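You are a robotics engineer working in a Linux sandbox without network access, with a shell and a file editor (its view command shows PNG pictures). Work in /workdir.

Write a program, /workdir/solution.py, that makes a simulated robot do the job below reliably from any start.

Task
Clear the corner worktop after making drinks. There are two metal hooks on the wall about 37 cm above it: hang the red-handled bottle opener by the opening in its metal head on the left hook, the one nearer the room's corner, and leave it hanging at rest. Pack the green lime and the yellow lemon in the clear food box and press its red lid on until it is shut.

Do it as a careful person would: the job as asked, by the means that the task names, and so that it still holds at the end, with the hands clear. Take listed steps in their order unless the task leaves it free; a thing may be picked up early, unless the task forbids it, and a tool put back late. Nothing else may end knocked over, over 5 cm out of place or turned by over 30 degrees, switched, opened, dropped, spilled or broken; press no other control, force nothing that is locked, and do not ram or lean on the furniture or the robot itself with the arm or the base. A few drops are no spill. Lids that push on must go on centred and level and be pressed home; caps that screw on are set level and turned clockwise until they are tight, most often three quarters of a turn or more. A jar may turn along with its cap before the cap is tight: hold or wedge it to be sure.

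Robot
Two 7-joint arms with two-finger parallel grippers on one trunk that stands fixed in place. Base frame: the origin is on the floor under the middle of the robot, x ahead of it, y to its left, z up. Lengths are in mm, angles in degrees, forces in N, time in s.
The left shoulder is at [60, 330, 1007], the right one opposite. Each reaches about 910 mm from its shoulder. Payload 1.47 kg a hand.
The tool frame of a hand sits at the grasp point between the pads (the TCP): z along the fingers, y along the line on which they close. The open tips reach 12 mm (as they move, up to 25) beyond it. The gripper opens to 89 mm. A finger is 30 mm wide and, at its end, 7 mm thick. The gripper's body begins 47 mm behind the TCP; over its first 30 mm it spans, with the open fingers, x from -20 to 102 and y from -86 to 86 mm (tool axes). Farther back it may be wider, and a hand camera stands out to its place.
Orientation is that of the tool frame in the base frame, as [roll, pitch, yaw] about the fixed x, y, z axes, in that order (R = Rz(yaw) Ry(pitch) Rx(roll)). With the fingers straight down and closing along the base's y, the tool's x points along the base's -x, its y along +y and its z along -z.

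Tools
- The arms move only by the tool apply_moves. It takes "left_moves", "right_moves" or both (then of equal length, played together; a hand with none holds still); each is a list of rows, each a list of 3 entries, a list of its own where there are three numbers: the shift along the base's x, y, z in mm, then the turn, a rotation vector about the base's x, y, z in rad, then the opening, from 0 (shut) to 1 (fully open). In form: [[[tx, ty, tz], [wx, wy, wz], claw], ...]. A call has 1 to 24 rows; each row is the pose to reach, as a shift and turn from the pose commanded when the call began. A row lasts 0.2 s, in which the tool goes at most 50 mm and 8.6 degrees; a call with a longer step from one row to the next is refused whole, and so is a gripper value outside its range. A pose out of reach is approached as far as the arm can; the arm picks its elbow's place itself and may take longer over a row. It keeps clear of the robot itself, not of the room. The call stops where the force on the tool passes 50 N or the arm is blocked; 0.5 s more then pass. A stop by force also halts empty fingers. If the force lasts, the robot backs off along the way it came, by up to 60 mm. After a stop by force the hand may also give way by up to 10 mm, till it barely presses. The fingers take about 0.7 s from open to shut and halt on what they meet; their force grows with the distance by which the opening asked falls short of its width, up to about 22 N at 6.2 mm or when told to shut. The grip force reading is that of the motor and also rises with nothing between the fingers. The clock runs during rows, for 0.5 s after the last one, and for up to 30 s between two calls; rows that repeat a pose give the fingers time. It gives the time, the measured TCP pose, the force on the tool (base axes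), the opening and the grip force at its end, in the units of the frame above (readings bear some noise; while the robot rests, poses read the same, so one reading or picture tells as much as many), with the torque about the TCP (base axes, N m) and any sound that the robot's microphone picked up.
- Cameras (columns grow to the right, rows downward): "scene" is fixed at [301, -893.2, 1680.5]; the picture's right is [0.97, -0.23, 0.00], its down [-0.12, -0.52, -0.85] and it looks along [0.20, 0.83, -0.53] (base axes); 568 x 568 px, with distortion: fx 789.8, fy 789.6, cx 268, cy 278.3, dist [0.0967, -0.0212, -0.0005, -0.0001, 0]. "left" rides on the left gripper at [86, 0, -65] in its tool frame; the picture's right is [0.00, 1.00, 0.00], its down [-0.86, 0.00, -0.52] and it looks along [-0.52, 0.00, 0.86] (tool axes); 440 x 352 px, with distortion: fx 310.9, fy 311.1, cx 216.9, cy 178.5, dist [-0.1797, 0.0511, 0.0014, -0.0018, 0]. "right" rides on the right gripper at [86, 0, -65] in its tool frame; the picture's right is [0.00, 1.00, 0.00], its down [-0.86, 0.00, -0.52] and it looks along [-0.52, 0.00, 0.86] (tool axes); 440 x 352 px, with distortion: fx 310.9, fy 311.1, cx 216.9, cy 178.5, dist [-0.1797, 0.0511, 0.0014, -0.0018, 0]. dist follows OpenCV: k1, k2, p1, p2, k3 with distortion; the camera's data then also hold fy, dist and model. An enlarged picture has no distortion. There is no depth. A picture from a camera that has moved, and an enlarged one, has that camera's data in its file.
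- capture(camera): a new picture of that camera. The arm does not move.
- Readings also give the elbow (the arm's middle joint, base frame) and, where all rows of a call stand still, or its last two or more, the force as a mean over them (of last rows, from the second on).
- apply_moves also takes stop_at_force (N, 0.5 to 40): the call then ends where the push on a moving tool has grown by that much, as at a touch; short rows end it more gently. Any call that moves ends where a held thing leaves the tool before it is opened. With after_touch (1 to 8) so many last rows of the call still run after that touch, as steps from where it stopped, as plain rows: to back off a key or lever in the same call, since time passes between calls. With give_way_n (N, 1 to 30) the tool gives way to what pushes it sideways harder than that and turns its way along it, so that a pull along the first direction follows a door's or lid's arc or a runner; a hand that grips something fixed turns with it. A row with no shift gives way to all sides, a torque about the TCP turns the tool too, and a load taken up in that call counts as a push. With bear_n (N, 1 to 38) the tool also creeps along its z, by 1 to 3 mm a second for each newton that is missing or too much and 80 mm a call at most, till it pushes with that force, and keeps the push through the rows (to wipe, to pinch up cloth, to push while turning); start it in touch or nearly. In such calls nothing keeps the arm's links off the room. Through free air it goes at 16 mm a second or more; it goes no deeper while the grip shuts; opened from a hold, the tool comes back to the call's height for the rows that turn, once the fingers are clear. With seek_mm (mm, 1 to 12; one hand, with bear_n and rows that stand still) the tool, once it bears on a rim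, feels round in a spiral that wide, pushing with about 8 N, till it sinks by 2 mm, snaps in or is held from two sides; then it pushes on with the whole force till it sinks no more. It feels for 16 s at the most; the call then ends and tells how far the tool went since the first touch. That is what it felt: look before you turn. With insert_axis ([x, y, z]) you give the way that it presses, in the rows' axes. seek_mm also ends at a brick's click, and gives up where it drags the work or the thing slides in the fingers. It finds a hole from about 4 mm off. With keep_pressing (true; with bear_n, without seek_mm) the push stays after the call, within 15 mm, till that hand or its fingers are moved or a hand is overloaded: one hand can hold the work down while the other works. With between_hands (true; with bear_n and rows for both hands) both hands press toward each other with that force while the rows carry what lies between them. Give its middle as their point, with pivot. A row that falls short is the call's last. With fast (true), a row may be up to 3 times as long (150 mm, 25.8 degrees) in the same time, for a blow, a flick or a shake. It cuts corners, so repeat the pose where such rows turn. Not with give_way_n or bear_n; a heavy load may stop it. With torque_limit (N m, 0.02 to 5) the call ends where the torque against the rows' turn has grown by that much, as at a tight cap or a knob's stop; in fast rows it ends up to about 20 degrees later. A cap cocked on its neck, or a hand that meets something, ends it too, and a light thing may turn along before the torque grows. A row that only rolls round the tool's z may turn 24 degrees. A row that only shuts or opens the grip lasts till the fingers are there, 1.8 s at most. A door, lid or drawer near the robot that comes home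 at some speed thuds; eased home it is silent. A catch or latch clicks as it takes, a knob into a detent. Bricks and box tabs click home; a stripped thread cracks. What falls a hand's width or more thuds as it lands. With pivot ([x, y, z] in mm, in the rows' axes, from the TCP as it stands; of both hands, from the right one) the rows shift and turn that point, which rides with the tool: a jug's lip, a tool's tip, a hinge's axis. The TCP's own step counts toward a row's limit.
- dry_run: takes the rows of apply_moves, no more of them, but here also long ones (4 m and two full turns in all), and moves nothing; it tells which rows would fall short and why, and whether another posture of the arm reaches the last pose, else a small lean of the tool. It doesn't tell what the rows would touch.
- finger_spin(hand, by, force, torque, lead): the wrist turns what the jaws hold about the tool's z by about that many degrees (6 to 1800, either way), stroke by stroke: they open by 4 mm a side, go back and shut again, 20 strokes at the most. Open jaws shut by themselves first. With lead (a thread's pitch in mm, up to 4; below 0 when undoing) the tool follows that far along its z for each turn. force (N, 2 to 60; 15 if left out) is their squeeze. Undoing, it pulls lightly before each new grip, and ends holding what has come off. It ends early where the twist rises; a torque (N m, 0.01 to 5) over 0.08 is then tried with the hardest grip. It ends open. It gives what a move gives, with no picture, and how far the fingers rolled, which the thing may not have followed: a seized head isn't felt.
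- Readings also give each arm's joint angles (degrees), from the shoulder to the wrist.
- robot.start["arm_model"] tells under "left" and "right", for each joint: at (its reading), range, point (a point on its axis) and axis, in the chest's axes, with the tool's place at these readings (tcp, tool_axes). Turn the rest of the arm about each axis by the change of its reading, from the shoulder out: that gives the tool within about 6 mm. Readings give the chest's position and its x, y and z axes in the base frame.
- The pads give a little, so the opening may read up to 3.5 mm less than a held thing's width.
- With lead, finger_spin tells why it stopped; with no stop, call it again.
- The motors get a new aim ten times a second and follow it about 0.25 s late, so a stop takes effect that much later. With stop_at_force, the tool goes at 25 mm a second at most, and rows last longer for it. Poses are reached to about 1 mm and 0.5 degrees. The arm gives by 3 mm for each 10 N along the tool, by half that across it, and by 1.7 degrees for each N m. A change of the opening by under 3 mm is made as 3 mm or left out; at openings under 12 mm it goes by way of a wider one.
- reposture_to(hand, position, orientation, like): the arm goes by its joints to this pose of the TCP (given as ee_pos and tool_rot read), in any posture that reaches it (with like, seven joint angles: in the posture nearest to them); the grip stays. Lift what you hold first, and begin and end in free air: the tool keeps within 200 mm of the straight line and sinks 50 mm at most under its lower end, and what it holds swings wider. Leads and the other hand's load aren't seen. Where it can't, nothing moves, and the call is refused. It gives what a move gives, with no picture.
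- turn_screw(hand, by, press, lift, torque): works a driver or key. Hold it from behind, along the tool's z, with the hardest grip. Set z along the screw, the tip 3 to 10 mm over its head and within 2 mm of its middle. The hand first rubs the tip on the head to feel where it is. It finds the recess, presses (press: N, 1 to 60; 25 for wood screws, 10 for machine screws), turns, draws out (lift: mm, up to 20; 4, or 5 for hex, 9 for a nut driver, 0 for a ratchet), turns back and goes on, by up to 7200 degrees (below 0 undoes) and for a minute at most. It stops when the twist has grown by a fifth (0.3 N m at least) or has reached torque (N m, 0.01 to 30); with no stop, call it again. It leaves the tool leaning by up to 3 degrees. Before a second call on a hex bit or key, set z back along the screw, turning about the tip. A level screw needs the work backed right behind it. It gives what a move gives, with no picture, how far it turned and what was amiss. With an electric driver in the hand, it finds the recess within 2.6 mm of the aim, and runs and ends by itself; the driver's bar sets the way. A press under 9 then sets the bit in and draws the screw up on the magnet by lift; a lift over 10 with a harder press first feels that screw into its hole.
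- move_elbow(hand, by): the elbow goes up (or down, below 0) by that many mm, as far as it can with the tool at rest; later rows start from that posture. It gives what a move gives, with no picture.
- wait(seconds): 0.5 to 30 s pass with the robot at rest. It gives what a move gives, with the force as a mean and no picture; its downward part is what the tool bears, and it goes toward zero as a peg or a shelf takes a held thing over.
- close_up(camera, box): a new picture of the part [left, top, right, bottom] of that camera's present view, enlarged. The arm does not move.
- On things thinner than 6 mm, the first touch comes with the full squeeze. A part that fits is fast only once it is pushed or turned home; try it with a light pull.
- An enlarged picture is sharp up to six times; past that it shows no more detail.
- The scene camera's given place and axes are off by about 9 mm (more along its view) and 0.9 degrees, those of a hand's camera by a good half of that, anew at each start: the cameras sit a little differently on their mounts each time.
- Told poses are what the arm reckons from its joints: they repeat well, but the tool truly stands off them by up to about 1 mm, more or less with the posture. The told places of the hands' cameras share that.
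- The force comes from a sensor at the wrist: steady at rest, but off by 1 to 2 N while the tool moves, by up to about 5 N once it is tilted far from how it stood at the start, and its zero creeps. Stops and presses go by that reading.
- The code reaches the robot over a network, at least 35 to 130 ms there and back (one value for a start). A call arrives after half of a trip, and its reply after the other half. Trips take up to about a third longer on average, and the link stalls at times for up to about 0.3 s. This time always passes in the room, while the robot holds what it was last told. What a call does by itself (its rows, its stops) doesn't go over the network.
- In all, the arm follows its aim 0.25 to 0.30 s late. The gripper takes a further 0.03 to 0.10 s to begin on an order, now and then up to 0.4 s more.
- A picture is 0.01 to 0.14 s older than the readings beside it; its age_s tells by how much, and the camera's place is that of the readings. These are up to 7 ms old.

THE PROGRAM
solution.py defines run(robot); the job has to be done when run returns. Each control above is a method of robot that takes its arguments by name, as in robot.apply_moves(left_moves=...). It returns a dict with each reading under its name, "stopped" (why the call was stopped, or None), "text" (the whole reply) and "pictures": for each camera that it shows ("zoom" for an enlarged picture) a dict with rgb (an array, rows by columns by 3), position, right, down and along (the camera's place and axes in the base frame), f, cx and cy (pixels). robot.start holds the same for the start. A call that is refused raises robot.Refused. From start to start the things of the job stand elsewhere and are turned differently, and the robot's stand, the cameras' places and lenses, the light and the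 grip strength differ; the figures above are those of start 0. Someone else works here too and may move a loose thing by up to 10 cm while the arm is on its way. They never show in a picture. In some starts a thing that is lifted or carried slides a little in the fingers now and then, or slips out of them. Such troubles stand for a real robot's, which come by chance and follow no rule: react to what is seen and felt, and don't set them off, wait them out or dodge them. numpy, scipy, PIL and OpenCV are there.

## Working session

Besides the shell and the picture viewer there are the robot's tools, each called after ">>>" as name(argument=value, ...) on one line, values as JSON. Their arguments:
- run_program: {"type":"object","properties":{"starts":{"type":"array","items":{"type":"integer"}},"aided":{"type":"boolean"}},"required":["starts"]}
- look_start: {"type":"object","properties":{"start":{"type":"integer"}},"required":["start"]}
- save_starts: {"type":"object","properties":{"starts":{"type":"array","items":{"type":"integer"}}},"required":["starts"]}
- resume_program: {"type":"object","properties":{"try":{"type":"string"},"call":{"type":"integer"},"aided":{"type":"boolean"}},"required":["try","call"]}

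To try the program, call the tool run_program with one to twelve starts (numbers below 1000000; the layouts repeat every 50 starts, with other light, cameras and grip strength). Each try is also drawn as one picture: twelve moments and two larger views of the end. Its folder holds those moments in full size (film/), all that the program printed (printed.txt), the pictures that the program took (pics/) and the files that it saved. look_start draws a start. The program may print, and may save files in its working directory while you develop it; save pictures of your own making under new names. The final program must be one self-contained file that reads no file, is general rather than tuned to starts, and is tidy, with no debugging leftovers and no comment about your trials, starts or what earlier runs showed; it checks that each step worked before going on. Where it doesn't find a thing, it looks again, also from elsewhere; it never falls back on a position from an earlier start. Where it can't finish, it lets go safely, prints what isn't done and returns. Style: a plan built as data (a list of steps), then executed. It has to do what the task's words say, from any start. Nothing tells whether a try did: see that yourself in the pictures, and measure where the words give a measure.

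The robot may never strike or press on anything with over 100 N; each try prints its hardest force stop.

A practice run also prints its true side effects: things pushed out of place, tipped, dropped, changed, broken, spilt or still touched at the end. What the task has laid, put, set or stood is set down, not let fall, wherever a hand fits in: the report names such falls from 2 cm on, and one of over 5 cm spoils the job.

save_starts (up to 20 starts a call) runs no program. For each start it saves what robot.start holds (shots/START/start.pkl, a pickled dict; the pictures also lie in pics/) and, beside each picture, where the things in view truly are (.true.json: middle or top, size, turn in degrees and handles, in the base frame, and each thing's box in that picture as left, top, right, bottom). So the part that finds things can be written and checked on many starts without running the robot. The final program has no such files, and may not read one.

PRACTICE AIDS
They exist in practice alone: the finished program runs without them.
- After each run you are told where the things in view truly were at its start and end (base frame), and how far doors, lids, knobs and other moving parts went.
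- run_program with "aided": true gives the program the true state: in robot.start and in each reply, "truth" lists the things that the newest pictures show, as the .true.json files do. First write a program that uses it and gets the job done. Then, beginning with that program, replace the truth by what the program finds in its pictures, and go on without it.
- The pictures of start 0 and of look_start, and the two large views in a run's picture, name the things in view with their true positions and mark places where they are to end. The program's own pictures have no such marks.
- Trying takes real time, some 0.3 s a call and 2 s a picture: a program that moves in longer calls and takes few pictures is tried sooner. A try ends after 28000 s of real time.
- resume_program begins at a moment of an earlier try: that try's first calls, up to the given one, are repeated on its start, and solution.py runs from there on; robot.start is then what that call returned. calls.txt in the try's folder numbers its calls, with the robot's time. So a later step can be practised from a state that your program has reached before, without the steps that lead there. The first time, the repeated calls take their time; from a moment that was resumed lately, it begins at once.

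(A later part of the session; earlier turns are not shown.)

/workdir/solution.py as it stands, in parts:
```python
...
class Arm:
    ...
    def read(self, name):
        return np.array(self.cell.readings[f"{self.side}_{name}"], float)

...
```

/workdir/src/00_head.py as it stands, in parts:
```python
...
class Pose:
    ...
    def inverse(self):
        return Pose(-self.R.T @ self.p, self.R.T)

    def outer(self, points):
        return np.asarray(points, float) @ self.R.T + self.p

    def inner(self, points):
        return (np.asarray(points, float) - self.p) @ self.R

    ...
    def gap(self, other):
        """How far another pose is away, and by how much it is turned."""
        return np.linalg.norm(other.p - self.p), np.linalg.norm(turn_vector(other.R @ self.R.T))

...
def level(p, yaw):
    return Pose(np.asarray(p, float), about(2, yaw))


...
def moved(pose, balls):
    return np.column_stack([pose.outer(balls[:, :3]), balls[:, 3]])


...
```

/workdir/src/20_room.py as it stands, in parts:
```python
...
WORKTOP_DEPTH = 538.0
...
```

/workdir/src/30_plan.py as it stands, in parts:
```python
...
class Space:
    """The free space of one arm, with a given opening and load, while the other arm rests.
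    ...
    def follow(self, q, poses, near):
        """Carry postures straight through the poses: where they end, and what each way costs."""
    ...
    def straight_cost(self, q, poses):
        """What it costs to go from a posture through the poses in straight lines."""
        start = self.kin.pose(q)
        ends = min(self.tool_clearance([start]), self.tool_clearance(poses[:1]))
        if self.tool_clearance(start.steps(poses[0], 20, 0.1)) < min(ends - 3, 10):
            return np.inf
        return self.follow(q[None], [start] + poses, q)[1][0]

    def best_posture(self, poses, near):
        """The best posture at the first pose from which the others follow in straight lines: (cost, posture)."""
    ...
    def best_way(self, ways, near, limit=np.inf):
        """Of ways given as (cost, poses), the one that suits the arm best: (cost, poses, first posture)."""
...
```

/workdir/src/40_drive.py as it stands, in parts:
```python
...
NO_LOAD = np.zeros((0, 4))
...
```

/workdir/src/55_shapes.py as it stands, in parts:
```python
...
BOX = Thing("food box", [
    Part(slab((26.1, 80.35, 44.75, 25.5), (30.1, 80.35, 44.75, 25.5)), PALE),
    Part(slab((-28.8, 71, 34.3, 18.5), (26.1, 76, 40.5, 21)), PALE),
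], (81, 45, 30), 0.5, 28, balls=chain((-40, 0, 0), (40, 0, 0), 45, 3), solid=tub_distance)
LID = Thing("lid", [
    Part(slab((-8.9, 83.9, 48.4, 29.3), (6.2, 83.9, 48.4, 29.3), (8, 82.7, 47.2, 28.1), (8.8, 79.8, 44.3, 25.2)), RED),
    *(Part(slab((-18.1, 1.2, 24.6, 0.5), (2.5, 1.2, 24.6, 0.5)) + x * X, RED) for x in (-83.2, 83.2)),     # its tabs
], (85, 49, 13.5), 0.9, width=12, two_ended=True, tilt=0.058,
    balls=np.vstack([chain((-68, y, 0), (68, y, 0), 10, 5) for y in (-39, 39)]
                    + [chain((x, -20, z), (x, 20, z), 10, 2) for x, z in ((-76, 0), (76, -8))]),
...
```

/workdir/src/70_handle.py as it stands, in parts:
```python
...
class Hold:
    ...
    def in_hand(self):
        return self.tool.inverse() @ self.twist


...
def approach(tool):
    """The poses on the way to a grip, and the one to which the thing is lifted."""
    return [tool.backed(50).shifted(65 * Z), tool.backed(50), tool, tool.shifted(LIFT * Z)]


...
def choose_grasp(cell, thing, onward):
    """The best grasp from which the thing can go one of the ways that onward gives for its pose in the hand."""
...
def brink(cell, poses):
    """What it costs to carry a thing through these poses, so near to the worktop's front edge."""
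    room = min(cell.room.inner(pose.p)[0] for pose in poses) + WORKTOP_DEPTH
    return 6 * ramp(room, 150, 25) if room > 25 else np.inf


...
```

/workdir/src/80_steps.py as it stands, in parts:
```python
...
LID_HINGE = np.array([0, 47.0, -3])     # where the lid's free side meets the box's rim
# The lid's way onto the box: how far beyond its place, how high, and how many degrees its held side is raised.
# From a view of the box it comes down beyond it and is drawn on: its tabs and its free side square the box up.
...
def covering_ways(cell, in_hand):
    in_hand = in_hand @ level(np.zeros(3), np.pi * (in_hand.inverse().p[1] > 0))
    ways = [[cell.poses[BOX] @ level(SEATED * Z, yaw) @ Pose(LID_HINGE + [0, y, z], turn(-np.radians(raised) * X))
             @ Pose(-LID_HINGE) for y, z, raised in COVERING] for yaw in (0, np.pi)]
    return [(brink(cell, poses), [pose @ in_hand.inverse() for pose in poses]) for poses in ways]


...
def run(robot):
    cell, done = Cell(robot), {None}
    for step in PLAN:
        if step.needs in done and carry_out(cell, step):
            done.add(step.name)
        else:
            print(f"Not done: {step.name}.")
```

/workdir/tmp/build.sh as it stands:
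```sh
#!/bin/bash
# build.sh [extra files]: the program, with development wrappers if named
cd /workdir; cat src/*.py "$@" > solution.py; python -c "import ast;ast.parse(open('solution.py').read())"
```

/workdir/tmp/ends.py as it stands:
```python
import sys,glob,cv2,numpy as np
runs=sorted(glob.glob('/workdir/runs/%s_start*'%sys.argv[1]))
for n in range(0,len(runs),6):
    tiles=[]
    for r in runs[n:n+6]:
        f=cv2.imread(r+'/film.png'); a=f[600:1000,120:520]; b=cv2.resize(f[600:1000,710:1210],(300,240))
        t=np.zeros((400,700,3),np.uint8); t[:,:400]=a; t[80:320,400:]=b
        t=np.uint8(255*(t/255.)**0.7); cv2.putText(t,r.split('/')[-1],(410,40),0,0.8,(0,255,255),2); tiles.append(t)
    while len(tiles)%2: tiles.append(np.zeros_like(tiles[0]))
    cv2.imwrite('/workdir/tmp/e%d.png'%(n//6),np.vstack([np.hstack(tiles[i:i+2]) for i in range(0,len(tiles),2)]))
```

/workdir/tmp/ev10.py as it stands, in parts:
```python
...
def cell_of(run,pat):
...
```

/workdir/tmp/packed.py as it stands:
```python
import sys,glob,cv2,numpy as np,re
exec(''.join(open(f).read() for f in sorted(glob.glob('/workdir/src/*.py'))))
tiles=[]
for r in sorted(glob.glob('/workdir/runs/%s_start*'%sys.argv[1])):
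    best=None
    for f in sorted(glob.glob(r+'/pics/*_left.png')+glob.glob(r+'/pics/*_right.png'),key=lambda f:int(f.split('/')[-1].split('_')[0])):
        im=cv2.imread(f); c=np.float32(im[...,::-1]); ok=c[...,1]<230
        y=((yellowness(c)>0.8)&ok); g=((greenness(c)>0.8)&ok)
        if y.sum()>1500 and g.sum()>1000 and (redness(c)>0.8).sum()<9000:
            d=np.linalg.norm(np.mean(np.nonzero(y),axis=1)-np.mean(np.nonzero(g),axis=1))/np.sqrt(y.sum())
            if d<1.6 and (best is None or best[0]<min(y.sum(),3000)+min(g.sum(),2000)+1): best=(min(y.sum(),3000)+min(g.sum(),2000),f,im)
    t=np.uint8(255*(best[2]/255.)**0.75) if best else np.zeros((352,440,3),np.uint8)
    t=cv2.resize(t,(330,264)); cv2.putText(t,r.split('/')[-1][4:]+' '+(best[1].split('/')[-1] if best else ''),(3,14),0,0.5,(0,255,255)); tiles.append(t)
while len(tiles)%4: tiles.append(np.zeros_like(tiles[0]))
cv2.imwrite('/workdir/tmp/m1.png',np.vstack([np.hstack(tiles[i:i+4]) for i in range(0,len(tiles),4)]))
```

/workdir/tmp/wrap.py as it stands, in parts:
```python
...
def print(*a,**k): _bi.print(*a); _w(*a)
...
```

```bash
cd /workdir/tmp; export OMP_NUM_THREADS=1; head -20 lg.py; cat > ev20.py <<'E'
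"""which side of the box the lid comes from, with and without a cost for where it would land."""
from ev10 import *
import ev10
def cw(w,cell,in_hand):
    ways=covering_ways(cell,in_hand); ih=in_hand@level(np.zeros(3),np.pi*(in_hand.inverse().p[1]>0))
    return [(c+w*min(brink(cell,[p[0]@ih@Pose(80*Y)]),6),p) for c,p in ways]
def job(run):
    try: c=cell_of(run,'put the lid on')
    except Exception as e: return None
    c.room=c.room@Pose(3.6*Y)
    if LID not in c.poses or BOX not in c.poses: return None
    out=[]
    for w in (0,0.5,1):
        g=choose_grasp(c,LID,partial(cw,w,c))
        if not g: out.append('none'); continue
        reach,q=Space(g.arm,g.opening,NO_LOAD).best_posture(approach(c.poses[LID]@g.hold.tool),g.arm.q)
        sp=Space(g.arm,LID.width,moved(g.hold.in_hand,LID.balls)); ways=cw(w,c,g.hold.in_hand)
        more,poses,q2=sp.best_way(ways,q); own=next(k for k,p in ways if p is poses)
        ih=g.hold.in_hand@level(np.zeros(3),np.pi*(g.hold.in_hand.inverse().p[1]>0))
        land=c.room.inner((poses[0]@ih).outer(80*Y))[0]+WORKTOP_DEPTH
        lifted=approach(c.poses[LID]@g.hold.tool); qq=sp.follow(q[None],[lifted[0],lifted[-1]],q)[0][0]
        st=sp.straight_cost(qq,poses)
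        land0=c.room.inner((lifted[-1]@ih).outer(60*Y))[0]+WORKTOP_DEPTH
        out.append('%s pick %3.0f land %4.0f post %.1f+%.1f turn %3.0f %s'%(g.arm.side[0],land0,land,reach,more-own,np.degrees(lifted[-1].gap(poses[0])[1]),'straight' if st<np.inf else 'JOINTS  '))
    return run[:3]+run[9:].rjust(4)+' | '+' | '.join(o if k==0 or o!=out[k-1] else '=' for k,o in enumerate(out))
R=[r.split('/')[-2] for r in sorted(glob.glob('/workdir/runs/0[45]*/states.pkl'))]
seen={}
for r in R: seen[int(r[9:])%50]=r
if __name__=='__main__':
    for l in Pool(2).map(job,sorted(seen.values())):
        if l: print(l)
E
time python ev20.py
```

```text
import pickle,time,glob,sys,types
exec(''.join(open(f).read() for f in sorted(glob.glob('/workdir/src/*.py'))))
sys.path.insert(0,'/workdir/tmp'); import geo; from mont import mont
np.set_printoptions(precision=1,suppress=True,linewidth=170)
_s=open('/workdir/tmp/vz.py').read(); exec(_s[_s.index('def trueroom'):_s.index('MOUNTS=')]); exec(_s[_s.index('def rect('):])
BY={t.name:t for t in THINGS+(UPTURNED,)}
def load(run):
    st,L=pickle.load(open(glob.glob(f'/workdir/runs/{run}/log.pkl')[0],'rb')); P=[]
    final={e['side']:Pose(*e['mount']) for e in L}
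    for e in L:
        a=FakeArm(e['side']); a.mount=final[e['side']]; p=a.pic(e['data'],e['readings']); p.truth=e['truth']; p.t=e['readings']['t']
        p.room=e['room'] and Pose(*e['room']); p.poses={BY[n]:Pose(*v) for n,v in e['poses'].items()}; p.held=e['held'] and (BY[e['held'][0]],Pose(*e['held'][1:])); P.append(p)
    return st,P
def tp(p,th):
    t=p.truth.get(th.name); return t and level(t['centre'],np.radians(t['yaw']))
def show(run,ids,cols=3,sc=1,g=0.7,overlay=True):
    st,P=load(run); ims=[]
    for i in ids:
        p=P[i]; items=[(t.parts,q) for t,q in p.poses.items()]+([(p.held[0].parts,p.tool@p.held[1])] if p.held else [])
        im=draw(p,items if overlay else [],sc,g); cv2.putText(im,'#%d %s t=%.0f'%(i,p.arm.side,p.t),(3,12),0,0.45,(0,255,255)); ims.append(im)
048   4 | r pick 168 land  185 post 0.2+0.2 turn  27 straight | = | =
048   8 | l pick 168 land  201 post 0.4+0.1 turn   5 straight | = | =
049 132 | l pick 174 land  221 post 0.3+0.6 turn   4 straight | = | =
052 101 | r pick 170 land  131 post 0.3+0.2 turn   7 straight | = | =
052 142 | l pick 173 land  247 post 0.3+0.1 turn   7 straight | = | =
052 146 | l pick 172 land  384 post 0.4+0.2 turn 112 straight | = | =
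053 203 | l pick 168 land  230 post 0.3+0.2 turn  73 straight | = | =
053 223 | l pick 174 land  406 post 0.3+0.1 turn  81 straight | = | =
053 224 | r pick 172 land  228 post 0.2+0.4 turn  93 JOINTS   | = | =
053 225 | r pick 170 land  285 post 0.3+0.2 turn  98 straight | = | =
053 236 | r pick 169 land  327 post 0.3+0.5 turn 177 straight | = | =
053 247 | l pick 172 land  239 post 0.3+0.4 turn  50 straight | = | =
053 249 | l pick 176 land  277 post 0.5+0.7 turn  14 straight | = | =
054  12 | r pick 177 land  157 post 0.4+0.3 turn 175 JOINTS   | = | =
054  15 | l pick 168 land  234 post 0.6+0.2 turn  24 straight | = | =
054  17 | r pick 160 land  214 post 0.3+0.1 turn  57 straight | = | =
054  21 | l pick 167 land  198 post 0.3+0.3 turn 132 straight | = | =
054  27 | l pick 170 land  396 post 0.2+0.1 turn  70 straight | = | =
054  41 | l pick 172 land  164 post 0.7+0.2 turn   6 straight | = | =
055  19 | l pick 170 land  292 post 0.2+0.3 turn  48 straight | = | =
055   2 | l pick 168 land  199 post 0.1+0.1 turn  20 straight | = | =
055  28 | l pick 175 land  360 post 0.3+0.2 turn  98 straight | = | =
055  31 | r pick 168 land  156 post 0.3+0.2 turn  14 straight | = | =
055  44 | r pick 174 land  301 post 0.2+0.3 turn  62 straight | = | =
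055   6 | l pick 172 land  315 post 0.3+0.2 turn  61 straight | = | =
056 250 | l pick 174 land  300 post 0.7+0.3 turn 143 JOINTS   | = | =
056 255 | l pick 172 land   73 post 0.4+0.7 turn 102 JOINTS   | r pick 170 land  410 post 0.3+0.2 turn 102 straight | =
056 259 | l pick 168 land  240 post 0.2+0.1 turn  43 straight | = | =
056 260 | l pick 173 land  115 post 0.3+0.2 turn  29 straight | l pick 173 land  284 post 0.3+0.2 turn 151 straight | =
056 261 | l pick 172 land  281 post 0.2+0.2 turn  76 straight | = | =
056 263 | l pick 168 land  206 post 0.3+0.1 turn  28 straight | = | =
056 272 | r pick 173 land  159 post 0.3+0.3 turn 173 straight | = | =
056 276 | l pick 170 land  248 post 0.3+0.3 turn  74 straight | = | =
056 279 | l pick 165 land  233 post 0.3+0.3 turn  32 straight | = | =
056 283 | l pick 170 land  392 post 0.4+0.2 turn  89 straight | = | =
056 293 | l pick 168 land  340 post 0.3+0.5 turn  91 straight | = | =
056 298 | l pick 167 land  123 post 0.3+0.3 turn 178 straight | = | =
057 307 | r pick 169 land  107 post 0.3+0.2 turn 177 JOINTS   | = | =
057 314 | l pick 171 land  276 post 0.4+0.3 turn  43 straight | = | =
057 316 | l pick 163 land  235 post 0.3+0.4 turn  87 straight | = | =
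057 318 | l pick 170 land  118 post 0.2+0.3 turn   8 straight | = | =
057 320 | r pick 171 land  207 post 0.2+0.4 turn  32 JOINTS   | = | =
057 330 | l pick 166 land  245 post 0.2+0.2 turn  59 straight | = | =
057 334 | l pick 169 land  380 post 0.3+0.3 turn  72 JOINTS   | = | =
057 335 | l pick 167 land  238 post 0.2+0.4 turn  79 straight | = | =
057 338 | r pick 172 land  216 post 0.3+0.6 turn 175 JOINTS   | = | =
057 339 | r pick 178 land  130 post 0.3+0.3 turn 161 JOINTS   | = | =
057 340 | l pick 172 land  291 post 0.5+0.2 turn  43 straight | = | =
057 345 | r pick 171 land  139 post 0.3+0.2 turn  22 straight | r pick 171 land  268 post 0.3+0.4 turn 158 JOINTS   | =
real	0m58.577s
user	1m43.589s
sys	0m0.563s
```

```bash
cd /workdir; python - <<'E'
p='src/80_steps.py'; s=open(p).read()
a='''    return [(brink(cell, poses), [pose @ in_hand.inverse() for pose in poses]) for poses in ways]
'''
b='''    return [(brink(cell, poses) + min(brink(cell, [poses[0] @ LID_TUMBLE]), 6),
             [pose @ in_hand.inverse() for pose in poses]) for poses in ways]
'''
assert s.count(a)==1; s=s.replace(a,b)
a='''# The lid's way onto the box:'''
b='''LID_TUMBLE = Pose(80 * Y)               # a lid held by one side would fall toward the other
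# The lid's way onto the box:'''
assert s.count(a)==1; s=s.replace(a,b)
open(p,'w').write(s)
E
tmp/build.sh; cp solution.py old/final_3.py; diff old/final_2.py solution.py; awk 'length>120' solution.py | wc -l
```

```text
1971a1972
> LID_TUMBLE = Pose(80 * Y)               # a lid held by one side would fall toward the other
1981c1982,1983
<     return [(brink(cell, poses), [pose @ in_hand.inverse() for pose in poses]) for poses in ways]
---
>     return [(brink(cell, poses) + min(brink(cell, [poses[0] @ LID_TUMBLE]), 6),
>              [pose @ in_hand.inverse() for pose in poses]) for poses in ways]
0
```

>>> run_program(starts=[834,805,810,845,818,848,807,839,801,812,822,831])

```text
start 834: the program ran to its end; ended at 432 s after 244 calls; force stops 0; side effects: none; picture: runs/063_start834/film.png
truly, at the start (base frame, mm): bottle opener middle [768.0, 361.0, 812.0], turned 60.0 degrees; left corner hook top [853.0, 158.0, 1172.0], turned -90.0 degrees; lime middle [389.0, 308.0, 823.0], turned -176.0 degrees; food box middle [555.0, 153.0, 830.0], turned -72.0 degrees; lemon middle [639.0, -68.0, 828.0], turned -93.0 degrees
truly, at the end (base frame, mm): bottle opener middle [850.0, 160.0, 1110.0], turned 41.0 degrees; left corner hook top [853.0, 158.0, 1172.0], turned -90.0 degrees; lime middle [557.0, 125.0, 827.0], turned -150.0 degrees; food box middle [554.0, 153.0, 830.0], turned -72.0 degrees; lemon middle [543.0, 181.0, 834.0], turned 61.0 degrees
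truly, parts that move: left pan cupboard door turns from 0 (shut) to 88 (open) degrees: 0 at the start, 0 to 0 on the way, 0 at the end
Setback: the bottle opener slipped out of the hand.
Setback: the bottle opener slipped out of the hand.
Setback: the bottle opener slipped out of the hand.

start 805: the program ran to its end; ended at 615 s after 325 calls; force stops 0; side effects: none; picture: runs/063_start805/film.png
truly, at the start (base frame, mm): bottle opener middle [858.0, 261.0, 812.0], turned -89.0 degrees; left corner hook top [903.0, 108.0, 1172.0], turned -90.0 degrees; lime middle [496.0, 211.0, 823.0], turned -2.0 degrees; food box middle [715.0, 3.0, 830.0], turned 78.0 degrees; lemon middle [844.0, -234.0, 828.0], turned -180.0 degrees; light switch middle [505.0, 390.0, 1236.0], turned to 6.0 degrees (shut -6.0, open 6.0)
truly, at the end (base frame, mm): bottle opener middle [897.0, 107.0, 1109.0], turned -156.0 degrees; left corner hook top [903.0, 108.0, 1172.0], turned -90.0 degrees; lime middle [702.0, 39.0, 827.0], turned -36.0 degrees; food box middle [691.0, 10.0, 830.0], turned 72.0 degrees; light switch middle [505.0, 390.0, 1236.0], turned to 6.0 degrees (shut -6.0, open 6.0)
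truly, parts that move: light switch turns from -6 (shut) to 6 (open) degrees: 6 at the start, 6 to 6 on the way, 6 at the end; left pan cupboard door turns from 0 (shut) to 88 (open) degrees: 0 at the start, 0 to 0 on the way, 0 at the end

start 810: the program ran to its end; ended at 507 s after 287 calls; force stops 0; side effects: none; picture: runs/063_start810/film.png
truly, at the start (base frame, mm): bottle opener middle [665.0, 299.0, 812.0], turned -7.0 degrees; left corner hook top [853.0, 158.0, 1172.0], turned -90.0 degrees; lime middle [421.0, 209.0, 823.0], turned 94.0 degrees; food box middle [536.0, 30.0, 830.0], turned -150.0 degrees; lemon middle [797.0, -114.0, 828.0], turned -177.0 degrees
truly, at the end (base frame, mm): bottle opener middle [851.0, 158.0, 1108.0], turned 157.0 degrees; left corner hook top [853.0, 158.0, 1172.0], turned -90.0 degrees; food box middle [537.0, 28.0, 830.0], turned -150.0 degrees; light switch middle [455.0, 440.0, 1236.0], turned to 6.0 degrees (shut -6.0, open 6.0)
truly, parts that move: left pan cupboard door turns from 0 (shut) to 88 (open) degrees: 0 at the start, 0 to 0 on the way, 0 at the end; light switch turns from -6 (shut) to 6 (open) degrees: 6 at the start, 6 to 6 on the way, 6 at the end
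Setback: the bottle opener slipped out of the hand.
Setback: the bottle opener slipped out of the hand.
Setback: something is in the way above the lemon.

start 845: the program ran to its end; ended at 521 s after 309 calls; force stops 0; side effects: none; picture: runs/063_start845/film.png
truly, at the start (base frame, mm): bottle opener middle [746.0, 347.0, 812.0], turned -87.0 degrees; left corner hook top [803.0, 158.0, 1172.0], turned -90.0 degrees; lime middle [583.0, 180.0, 823.0], turned 90.0 degrees; food box middle [492.0, 63.0, 830.0], turned -158.0 degrees; lemon middle [712.0, -95.0, 828.0], turned -85.0 degrees; light switch middle [405.0, 440.0, 1236.0], turned to 6.0 degrees (shut -6.0, open 6.0)
truly, at the end (base frame, mm): bottle opener middle [800.0, 159.0, 1110.0], turned 21.0 degrees; left corner hook top [803.0, 158.0, 1172.0], turned -90.0 degrees; lime middle [459.0, 51.0, 827.0], turned 114.0 degrees; food box middle [488.0, 68.0, 830.0], turned -158.0 degrees; lemon middle [513.0, 78.0, 833.0], turned -118.0 degrees; light switch middle [405.0, 440.0, 1236.0], turned to 6.0 degrees (shut -6.0, open 6.0)
truly, parts that move: light switch turns from -6 (shut) to 6 (open) degrees: 6 at the start, 6 to 6 on the way, 6 at the end
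Setback: the bottle opener slipped out of the hand.
Setback: the lid slipped out of the hand.
Setback: the lid slipped out of the hand.
Setback: the fingers did not catch the lid.

start 818: the program ran to its end; ended at 308 s after 165 calls; force stops 0; side effects: none; picture: runs/063_start818/film.png
truly, at the start (base frame, mm): bottle opener middle [518.0, 436.0, 812.0], turned -162.0 degrees; left corner hook top [803.0, 208.0, 1172.0], turned -90.0 degrees; lime middle [370.0, 373.0, 823.0], turned 5.0 degrees; food box middle [386.0, 63.0, 830.0], turned 173.0 degrees; lemon middle [671.0, 39.0, 828.0], turned -2.0 degrees
truly, at the end (base frame, mm): bottle opener middle [797.0, 208.0, 1109.0], turned 151.0 degrees; left corner hook top [803.0, 208.0, 1172.0], turned -90.0 degrees; lime middle [419.0, 60.0, 827.0], turned -95.0 degrees; food box middle [386.0, 61.0, 830.0], turned 173.0 degrees; lemon middle [356.0, 66.0, 832.0], turned -138.0 degrees; light switch middle [405.0, 490.0, 1236.0], turned to 6.0 degrees (shut -6.0, open 6.0)
truly, parts that move: left pan cupboard door turns from 0 (shut) to 88 (open) degrees: 0 at the start, 0 to 0 on the way, 0 at the end; light switch turns from -6 (shut) to 6 (open) degrees: 6 at the start, 6 to 6 on the way, 6 at the end

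start 848: the program ran to its end; ended at 376 s after 208 calls; force stops 0; side effects: none; picture: runs/063_start848/film.png
truly, at the start (base frame, mm): bottle opener middle [661.0, 371.0, 812.0], turned -178.0 degrees; lime middle [451.0, 229.0, 823.0], turned -97.0 degrees; food box middle [461.0, -19.0, 830.0], turned -178.0 degrees; lemon middle [813.0, 3.0, 828.0], turned -91.0 degrees; light switch middle [455.0, 440.0, 1236.0], turned to 6.0 degrees (shut -6.0, open 6.0); lid middle [509.0, -130.0, 813.0], turned 0.0 degrees
truly, at the end (base frame, mm): lime middle [490.0, -19.0, 827.0], turned -92.0 degrees; food box middle [460.0, -17.0, 830.0], turned -178.0 degrees; lemon middle [429.0, -20.0, 833.0], turned 132.0 degrees; light switch middle [455.0, 440.0, 1236.0], turned to 6.0 degrees (shut -6.0, open 6.0)
truly, parts that move: light switch turns from -6 (shut) to 6 (open) degrees: 6 at the start, 6 to 6 on the way, 6 at the end; left pan cupboard door turns from 0 (shut) to 88 (open) degrees: 0 at the start, 0 to 0 on the way, 0 at the end

start 807: the program ran to its end; ended at 391 s after 214 calls; force stops 0; side effects: none; picture: runs/063_start807/film.png
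truly, at the start (base frame, mm): bottle opener middle [848.0, 226.0, 812.0], turned -63.0 degrees; left corner hook top [903.0, 158.0, 1172.0], turned -90.0 degrees; lime middle [657.0, 216.0, 823.0], turned 96.0 degrees; food box middle [485.0, 17.0, 830.0], turned 4.0 degrees; lemon middle [765.0, -81.0, 828.0], turned 178.0 degrees; light switch middle [505.0, 440.0, 1236.0], turned to 6.0 degrees (shut -6.0, open 6.0)
truly, at the end (base frame, mm): bottle opener middle [895.0, 156.0, 1110.0], turned -138.0 degrees; left corner hook top [903.0, 158.0, 1172.0], turned -90.0 degrees; lime middle [518.0, 19.0, 827.0], turned 83.0 degrees; food box middle [484.0, 20.0, 830.0], turned 4.0 degrees; lemon middle [456.0, 15.0, 832.0], turned 139.0 degrees; light switch middle [505.0, 440.0, 1236.0], turned to 6.0 degrees (shut -6.0, open 6.0)
truly, parts that move: light switch turns from -6 (shut) to 6 (open) degrees: 6 at the start, 6 to 6 on the way, 6 at the end
Setback: the two hooks are not to be seen.

start 839: the program ran to its end; ended at 375 s after 193 calls; force stops 0; side effects: none; picture: runs/063_start839/film.png
truly, at the start (base frame, mm): bottle opener middle [818.0, -122.0, 812.0], turned 115.0 degrees; left corner hook top [857.0, -491.0, 1172.0], turned -135.0 degrees; lime middle [873.0, -234.0, 823.0], turned 138.0 degrees; food box middle [602.0, -143.0, 830.0], turned -23.0 degrees; lemon middle [642.0, -397.0, 828.0], turned -132.0 degrees; light switch middle [774.0, -10.0, 1236.0], turned to 6.0 degrees (shut -6.0, open 6.0)
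truly, at the end (base frame, mm): bottle opener middle [849.0, -485.0, 1110.0], turned 150.0 degrees; left corner hook top [857.0, -491.0, 1172.0], turned -135.0 degrees; lime middle [614.0, -157.0, 828.0], turned 59.0 degrees; food box middle [578.0, -146.0, 830.0], turned -27.0 degrees; lemon middle [557.0, -136.0, 832.0], turned 19.0 degrees; right sliding door middle [432.0, 473.0, 969.0], slid to 0.0 (shut 0.0, open 560.0)
truly, parts that move: light switch turns from -6 (shut) to 6 (open) degrees: 6 at the start, 6 to 6 on the way, 6 at the end; right sliding door slides from 0 (shut) to 560 (open) mm: 0 at the start, 0 to 0 on the way, 0 at the end; left pan cupboard door turns from 0 (shut) to 88 (open) degrees: 0 at the start, 0 to 0 on the way, 0 at the end
Setback: the two hooks are not to be seen.

start 801: the program ran to its end; ended at 292 s after 167 calls; force stops 0; side effects: none; picture: runs/063_start801/film.png
truly, at the start (base frame, mm): bottle opener middle [685.0, 155.0, 812.0], turned 93.0 degrees; left corner hook top [853.0, 158.0, 1172.0], turned -90.0 degrees; lime middle [555.0, 146.0, 823.0], turned -179.0 degrees; food box middle [450.0, 50.0, 830.0], turned -6.0 degrees; lemon middle [647.0, -40.0, 828.0], turned -96.0 degrees; light switch middle [455.0, 440.0, 1236.0], turned to 6.0 degrees (shut -6.0, open 6.0)
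truly, at the end (base frame, mm): bottle opener middle [850.0, 158.0, 1108.0], turned 159.0 degrees; left corner hook top [853.0, 158.0, 1172.0], turned -90.0 degrees; lime middle [484.0, 44.0, 827.0], turned 85.0 degrees; food box middle [451.0, 47.0, 830.0], turned -5.0 degrees; lemon middle [427.0, 51.0, 833.0], turned -55.0 degrees; light switch middle [455.0, 440.0, 1236.0], turned to 6.0 degrees (shut -6.0, open 6.0)
truly, parts that move: light switch turns from -6 (shut) to 6 (open) degrees: 6 at the start, 6 to 6 on the way, 6 at the end

start 812: the program ran to its end; ended at 456 s after 254 calls; force stops 0; side effects: none; picture: runs/063_start812/film.png
truly, at the start (base frame, mm): bottle opener middle [718.0, 244.0, 812.0], turned -109.0 degrees; left corner hook top [853.0, 158.0, 1172.0], turned -90.0 degrees; lime middle [534.0, 198.0, 823.0], turned -96.0 degrees; food box middle [474.0, 82.0, 830.0], turned -178.0 degrees; lemon middle [693.0, -54.0, 828.0], turned -178.0 degrees
truly, at the end (base frame, mm): bottle opener middle [848.0, 160.0, 1110.0], turned 46.0 degrees; left corner hook top [853.0, 158.0, 1172.0], turned -90.0 degrees; lime middle [506.0, 82.0, 827.0], turned -85.0 degrees; food box middle [474.0, 84.0, 830.0], turned -179.0 degrees; lemon middle [445.0, 82.0, 833.0], turned 132.0 degrees; light switch middle [455.0, 440.0, 1236.0], turned to 6.0 degrees (shut -6.0, open 6.0)
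truly, parts that move: light switch turns from -6 (shut) to 6 (open) degrees: 6 at the start, 6 to 6 on the way, 6 at the end
Setback: the bottle opener slipped out of the hand.
Setback: the bottle opener slipped out of the hand.
Setback: the lid slipped out of the hand.

start 822: the program ran to its end; ended at 378 s after 205 calls; force stops 0; side effects: none; picture: runs/063_start822/film.png
truly, at the start (base frame, mm): bottle opener middle [729.0, 146.0, 812.0], turned -72.0 degrees; left corner hook top [903.0, 158.0, 1172.0], turned -90.0 degrees; lime middle [611.0, 346.0, 823.0], turned -87.0 degrees; food box middle [526.0, 91.0, 830.0], turned 173.0 degrees; lemon middle [853.0, 3.0, 828.0], turned -2.0 degrees; light switch middle [505.0, 440.0, 1236.0], turned to 6.0 degrees (shut -6.0, open 6.0)
truly, at the end (base frame, mm): bottle opener middle [894.0, 158.0, 1110.0], turned 164.0 degrees; left corner hook top [903.0, 158.0, 1172.0], turned -90.0 degrees; lime middle [559.0, 84.0, 827.0], turned -102.0 degrees; food box middle [528.0, 88.0, 830.0], turned 173.0 degrees; lemon middle [497.0, 93.0, 833.0], turned -133.0 degrees; light switch middle [505.0, 440.0, 1236.0], turned to 6.0 degrees (shut -6.0, open 6.0)
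truly, parts that move: light switch turns from -6 (shut) to 6 (open) degrees: 6 at the start, 6 to 6 on the way, 6 at the end; left pan cupboard door turns from 0 (shut) to 88 (open) degrees: 0 at the start, 0 to 0 on the way, 0 at the end; right pan cupboard door turns from 0 (shut) to 100 (open) degrees: 0 at the start, 0 to 0 on the way, 0 at the end

start 831: the program ran to its end; ended at 548 s after 312 calls; force stops 0; side effects: none; picture: runs/063_start831/film.png
truly, at the start (base frame, mm): bottle opener middle [746.0, 328.0, 812.0], turned 24.0 degrees; left corner hook top [853.0, 158.0, 1172.0], turned -90.0 degrees; lime middle [562.0, 331.0, 823.0], turned 85.0 degrees; food box middle [455.0, 85.0, 830.0], turned 166.0 degrees; lemon middle [738.0, 69.0, 828.0], turned 87.0 degrees; light switch middle [455.0, 440.0, 1236.0], turned to 6.0 degrees (shut -6.0, open 6.0)
truly, at the end (base frame, mm): bottle opener middle [849.0, 159.0, 1110.0], turned 15.0 degrees; left corner hook top [853.0, 158.0, 1172.0], turned -90.0 degrees; lime middle [489.0, 68.0, 827.0], turned 67.0 degrees; food box middle [456.0, 77.0, 830.0], turned 167.0 degrees; lemon middle [433.0, 81.0, 832.0], turned 42.0 degrees; light switch middle [455.0, 440.0, 1236.0], turned to 6.0 degrees (shut -6.0, open 6.0)
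truly, parts that move: light switch turns from -6 (shut) to 6 (open) degrees: 6 at the start, 6 to 6 on the way, 6 at the end
Setback: the bottle opener slipped out of the hand.
Setback: the bottle opener slipped out of the hand.
Setback: the lid slipped out of the hand.
Setback: the lid slipped out of the hand.
```

```bash
cd /workdir/tmp; export OMP_NUM_THREADS=1; python ends.py 063; python packed.py 063; grep -n "pics/\|_left\|_right" /dev/null; ls ../runs/063_start848/pics | grep png | tr '\n' ' '
```

```text
000_left.png 000_right.png 000_scene.png 005_right.png 007_right.png 020_left.png 024_left.png 035_left.png 041_left.png 044_left.png 055_left.png 058_left.png 064_left.png 066_left.png 076_left.png 092_left.png 093_left.png 094_left.png 110_right.png 112_right.png 121_right.png 123_right.png 135_right.png 140_right.png 142_right.png 148_right.png 150_right.png 168_right.png 171_right.png 179_right.png 181_right.png 190_right.png 203_left.png 205_left.png 215_left.png 223_left.png 229_left.png 234_left.png 
```

View /workdir/tmp/e0.png

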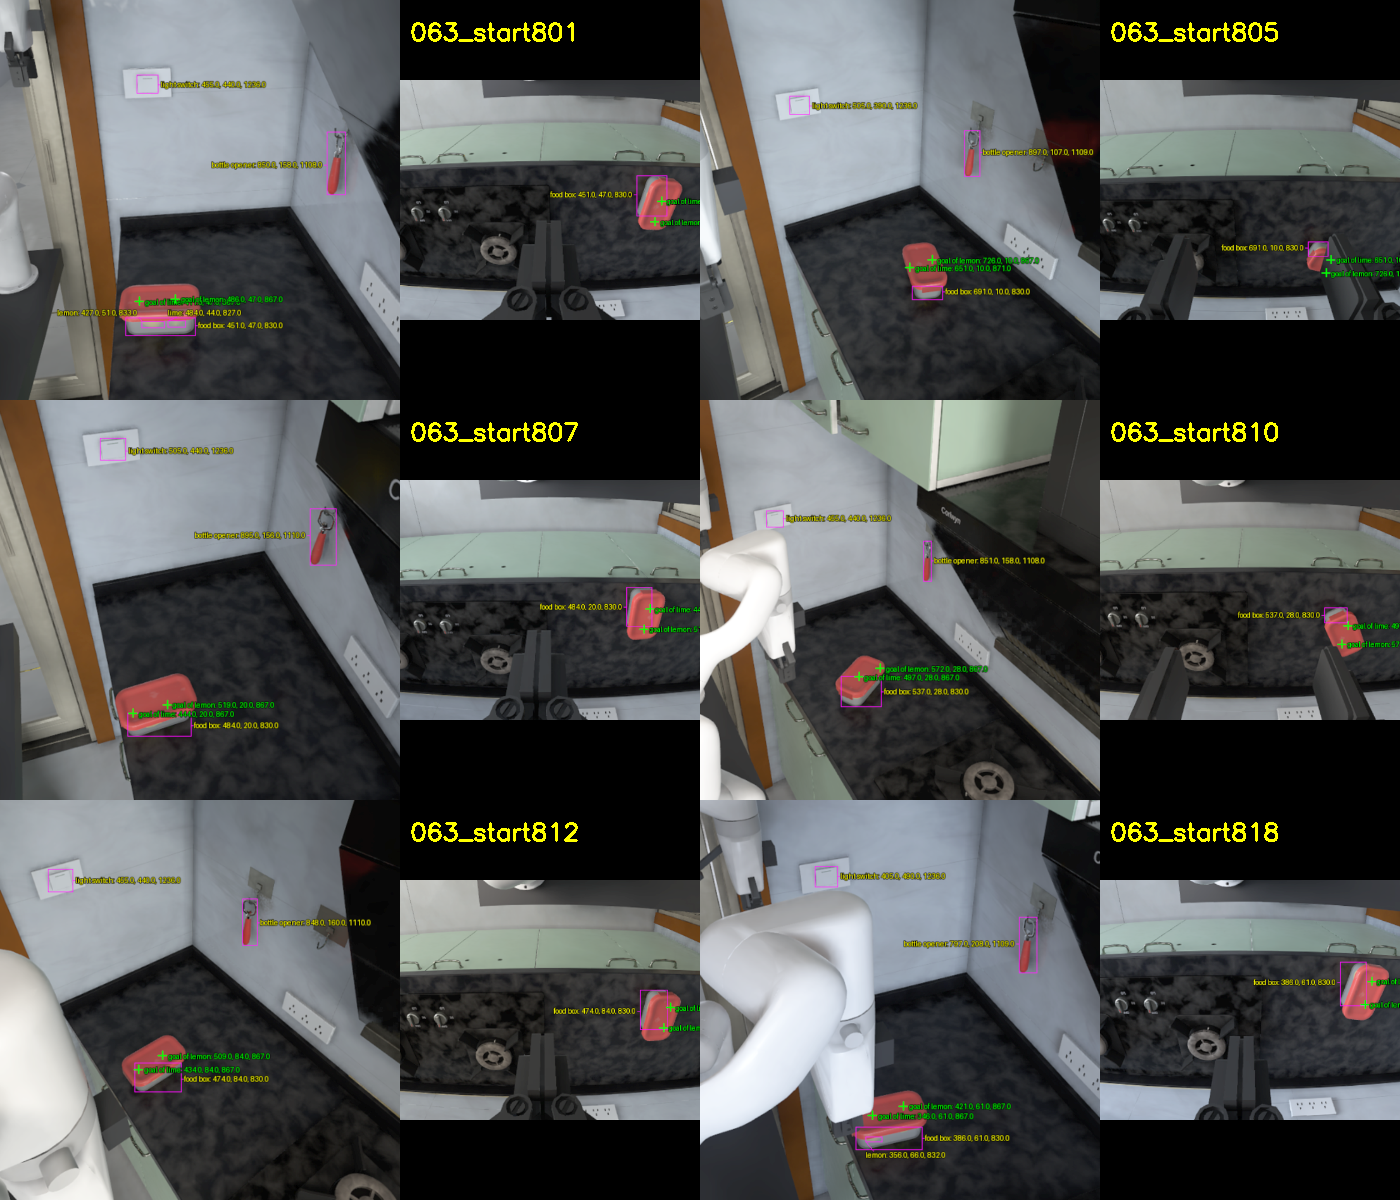

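View /workdir/tmp/e1.png

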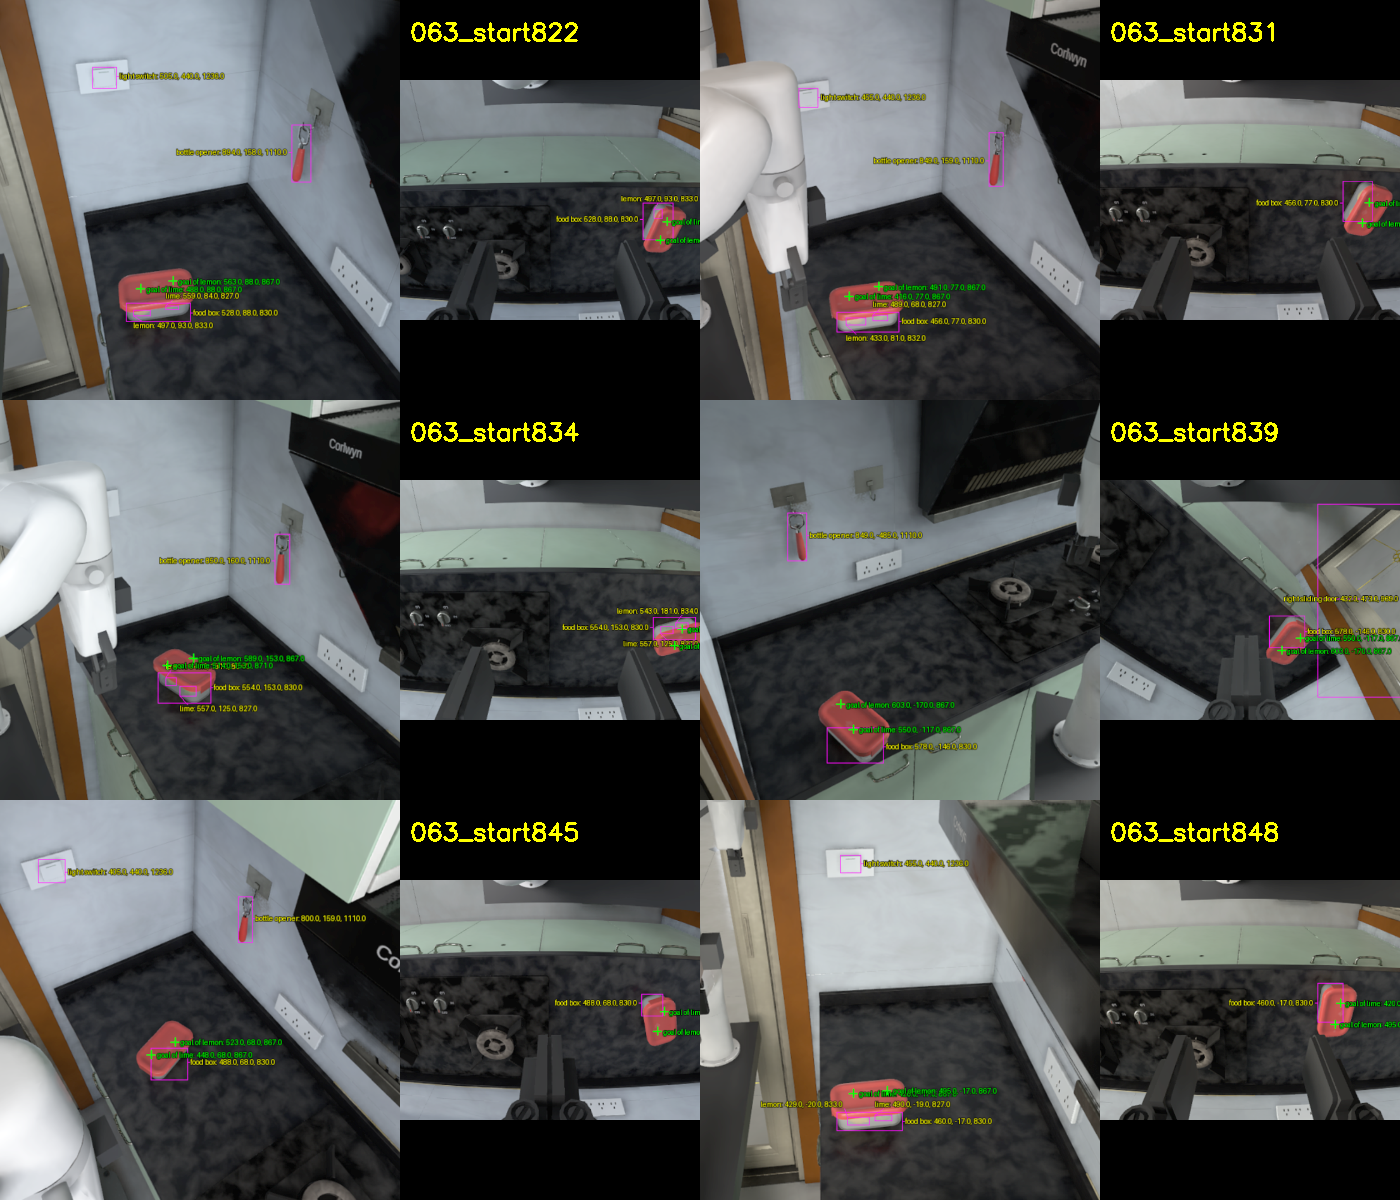

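```bash
cd /workdir/tmp; export OMP_NUM_THREADS=1; cat > pick.py <<'E'
import sys,glob,cv2,numpy as np
tiles=[]
for a in sys.argv[2:]:
    r,sl=a.split('@'); r=glob.glob('/workdir/runs/'+r)[0]
    F=sorted(glob.glob(r+'/pics/*_left.png')+glob.glob(r+'/pics/*_right.png'),key=lambda f:int(f.split('/')[-1].split('_')[0]))
    for f in eval('F['+sl+']'):
        t=cv2.resize(np.uint8(255*(cv2.imread(f)/255.)**0.75),(220,176)); cv2.putText(t,r[-3:]+' '+f.split('/')[-1],(3,14),0,0.45,(0,255,255)); tiles.append(t)
while len(tiles)%6: tiles.append(np.zeros_like(tiles[0]))
cv2.imwrite('/workdir/tmp/'+sys.argv[1],np.vstack([np.hstack(tiles[i:i+6]) for i in range(0,len(tiles),6)]))
E
python pick.py m2.png '063*848@13:17' '063*810@-24:' '063*805@-20:-6'
```

```text
(no output)
```

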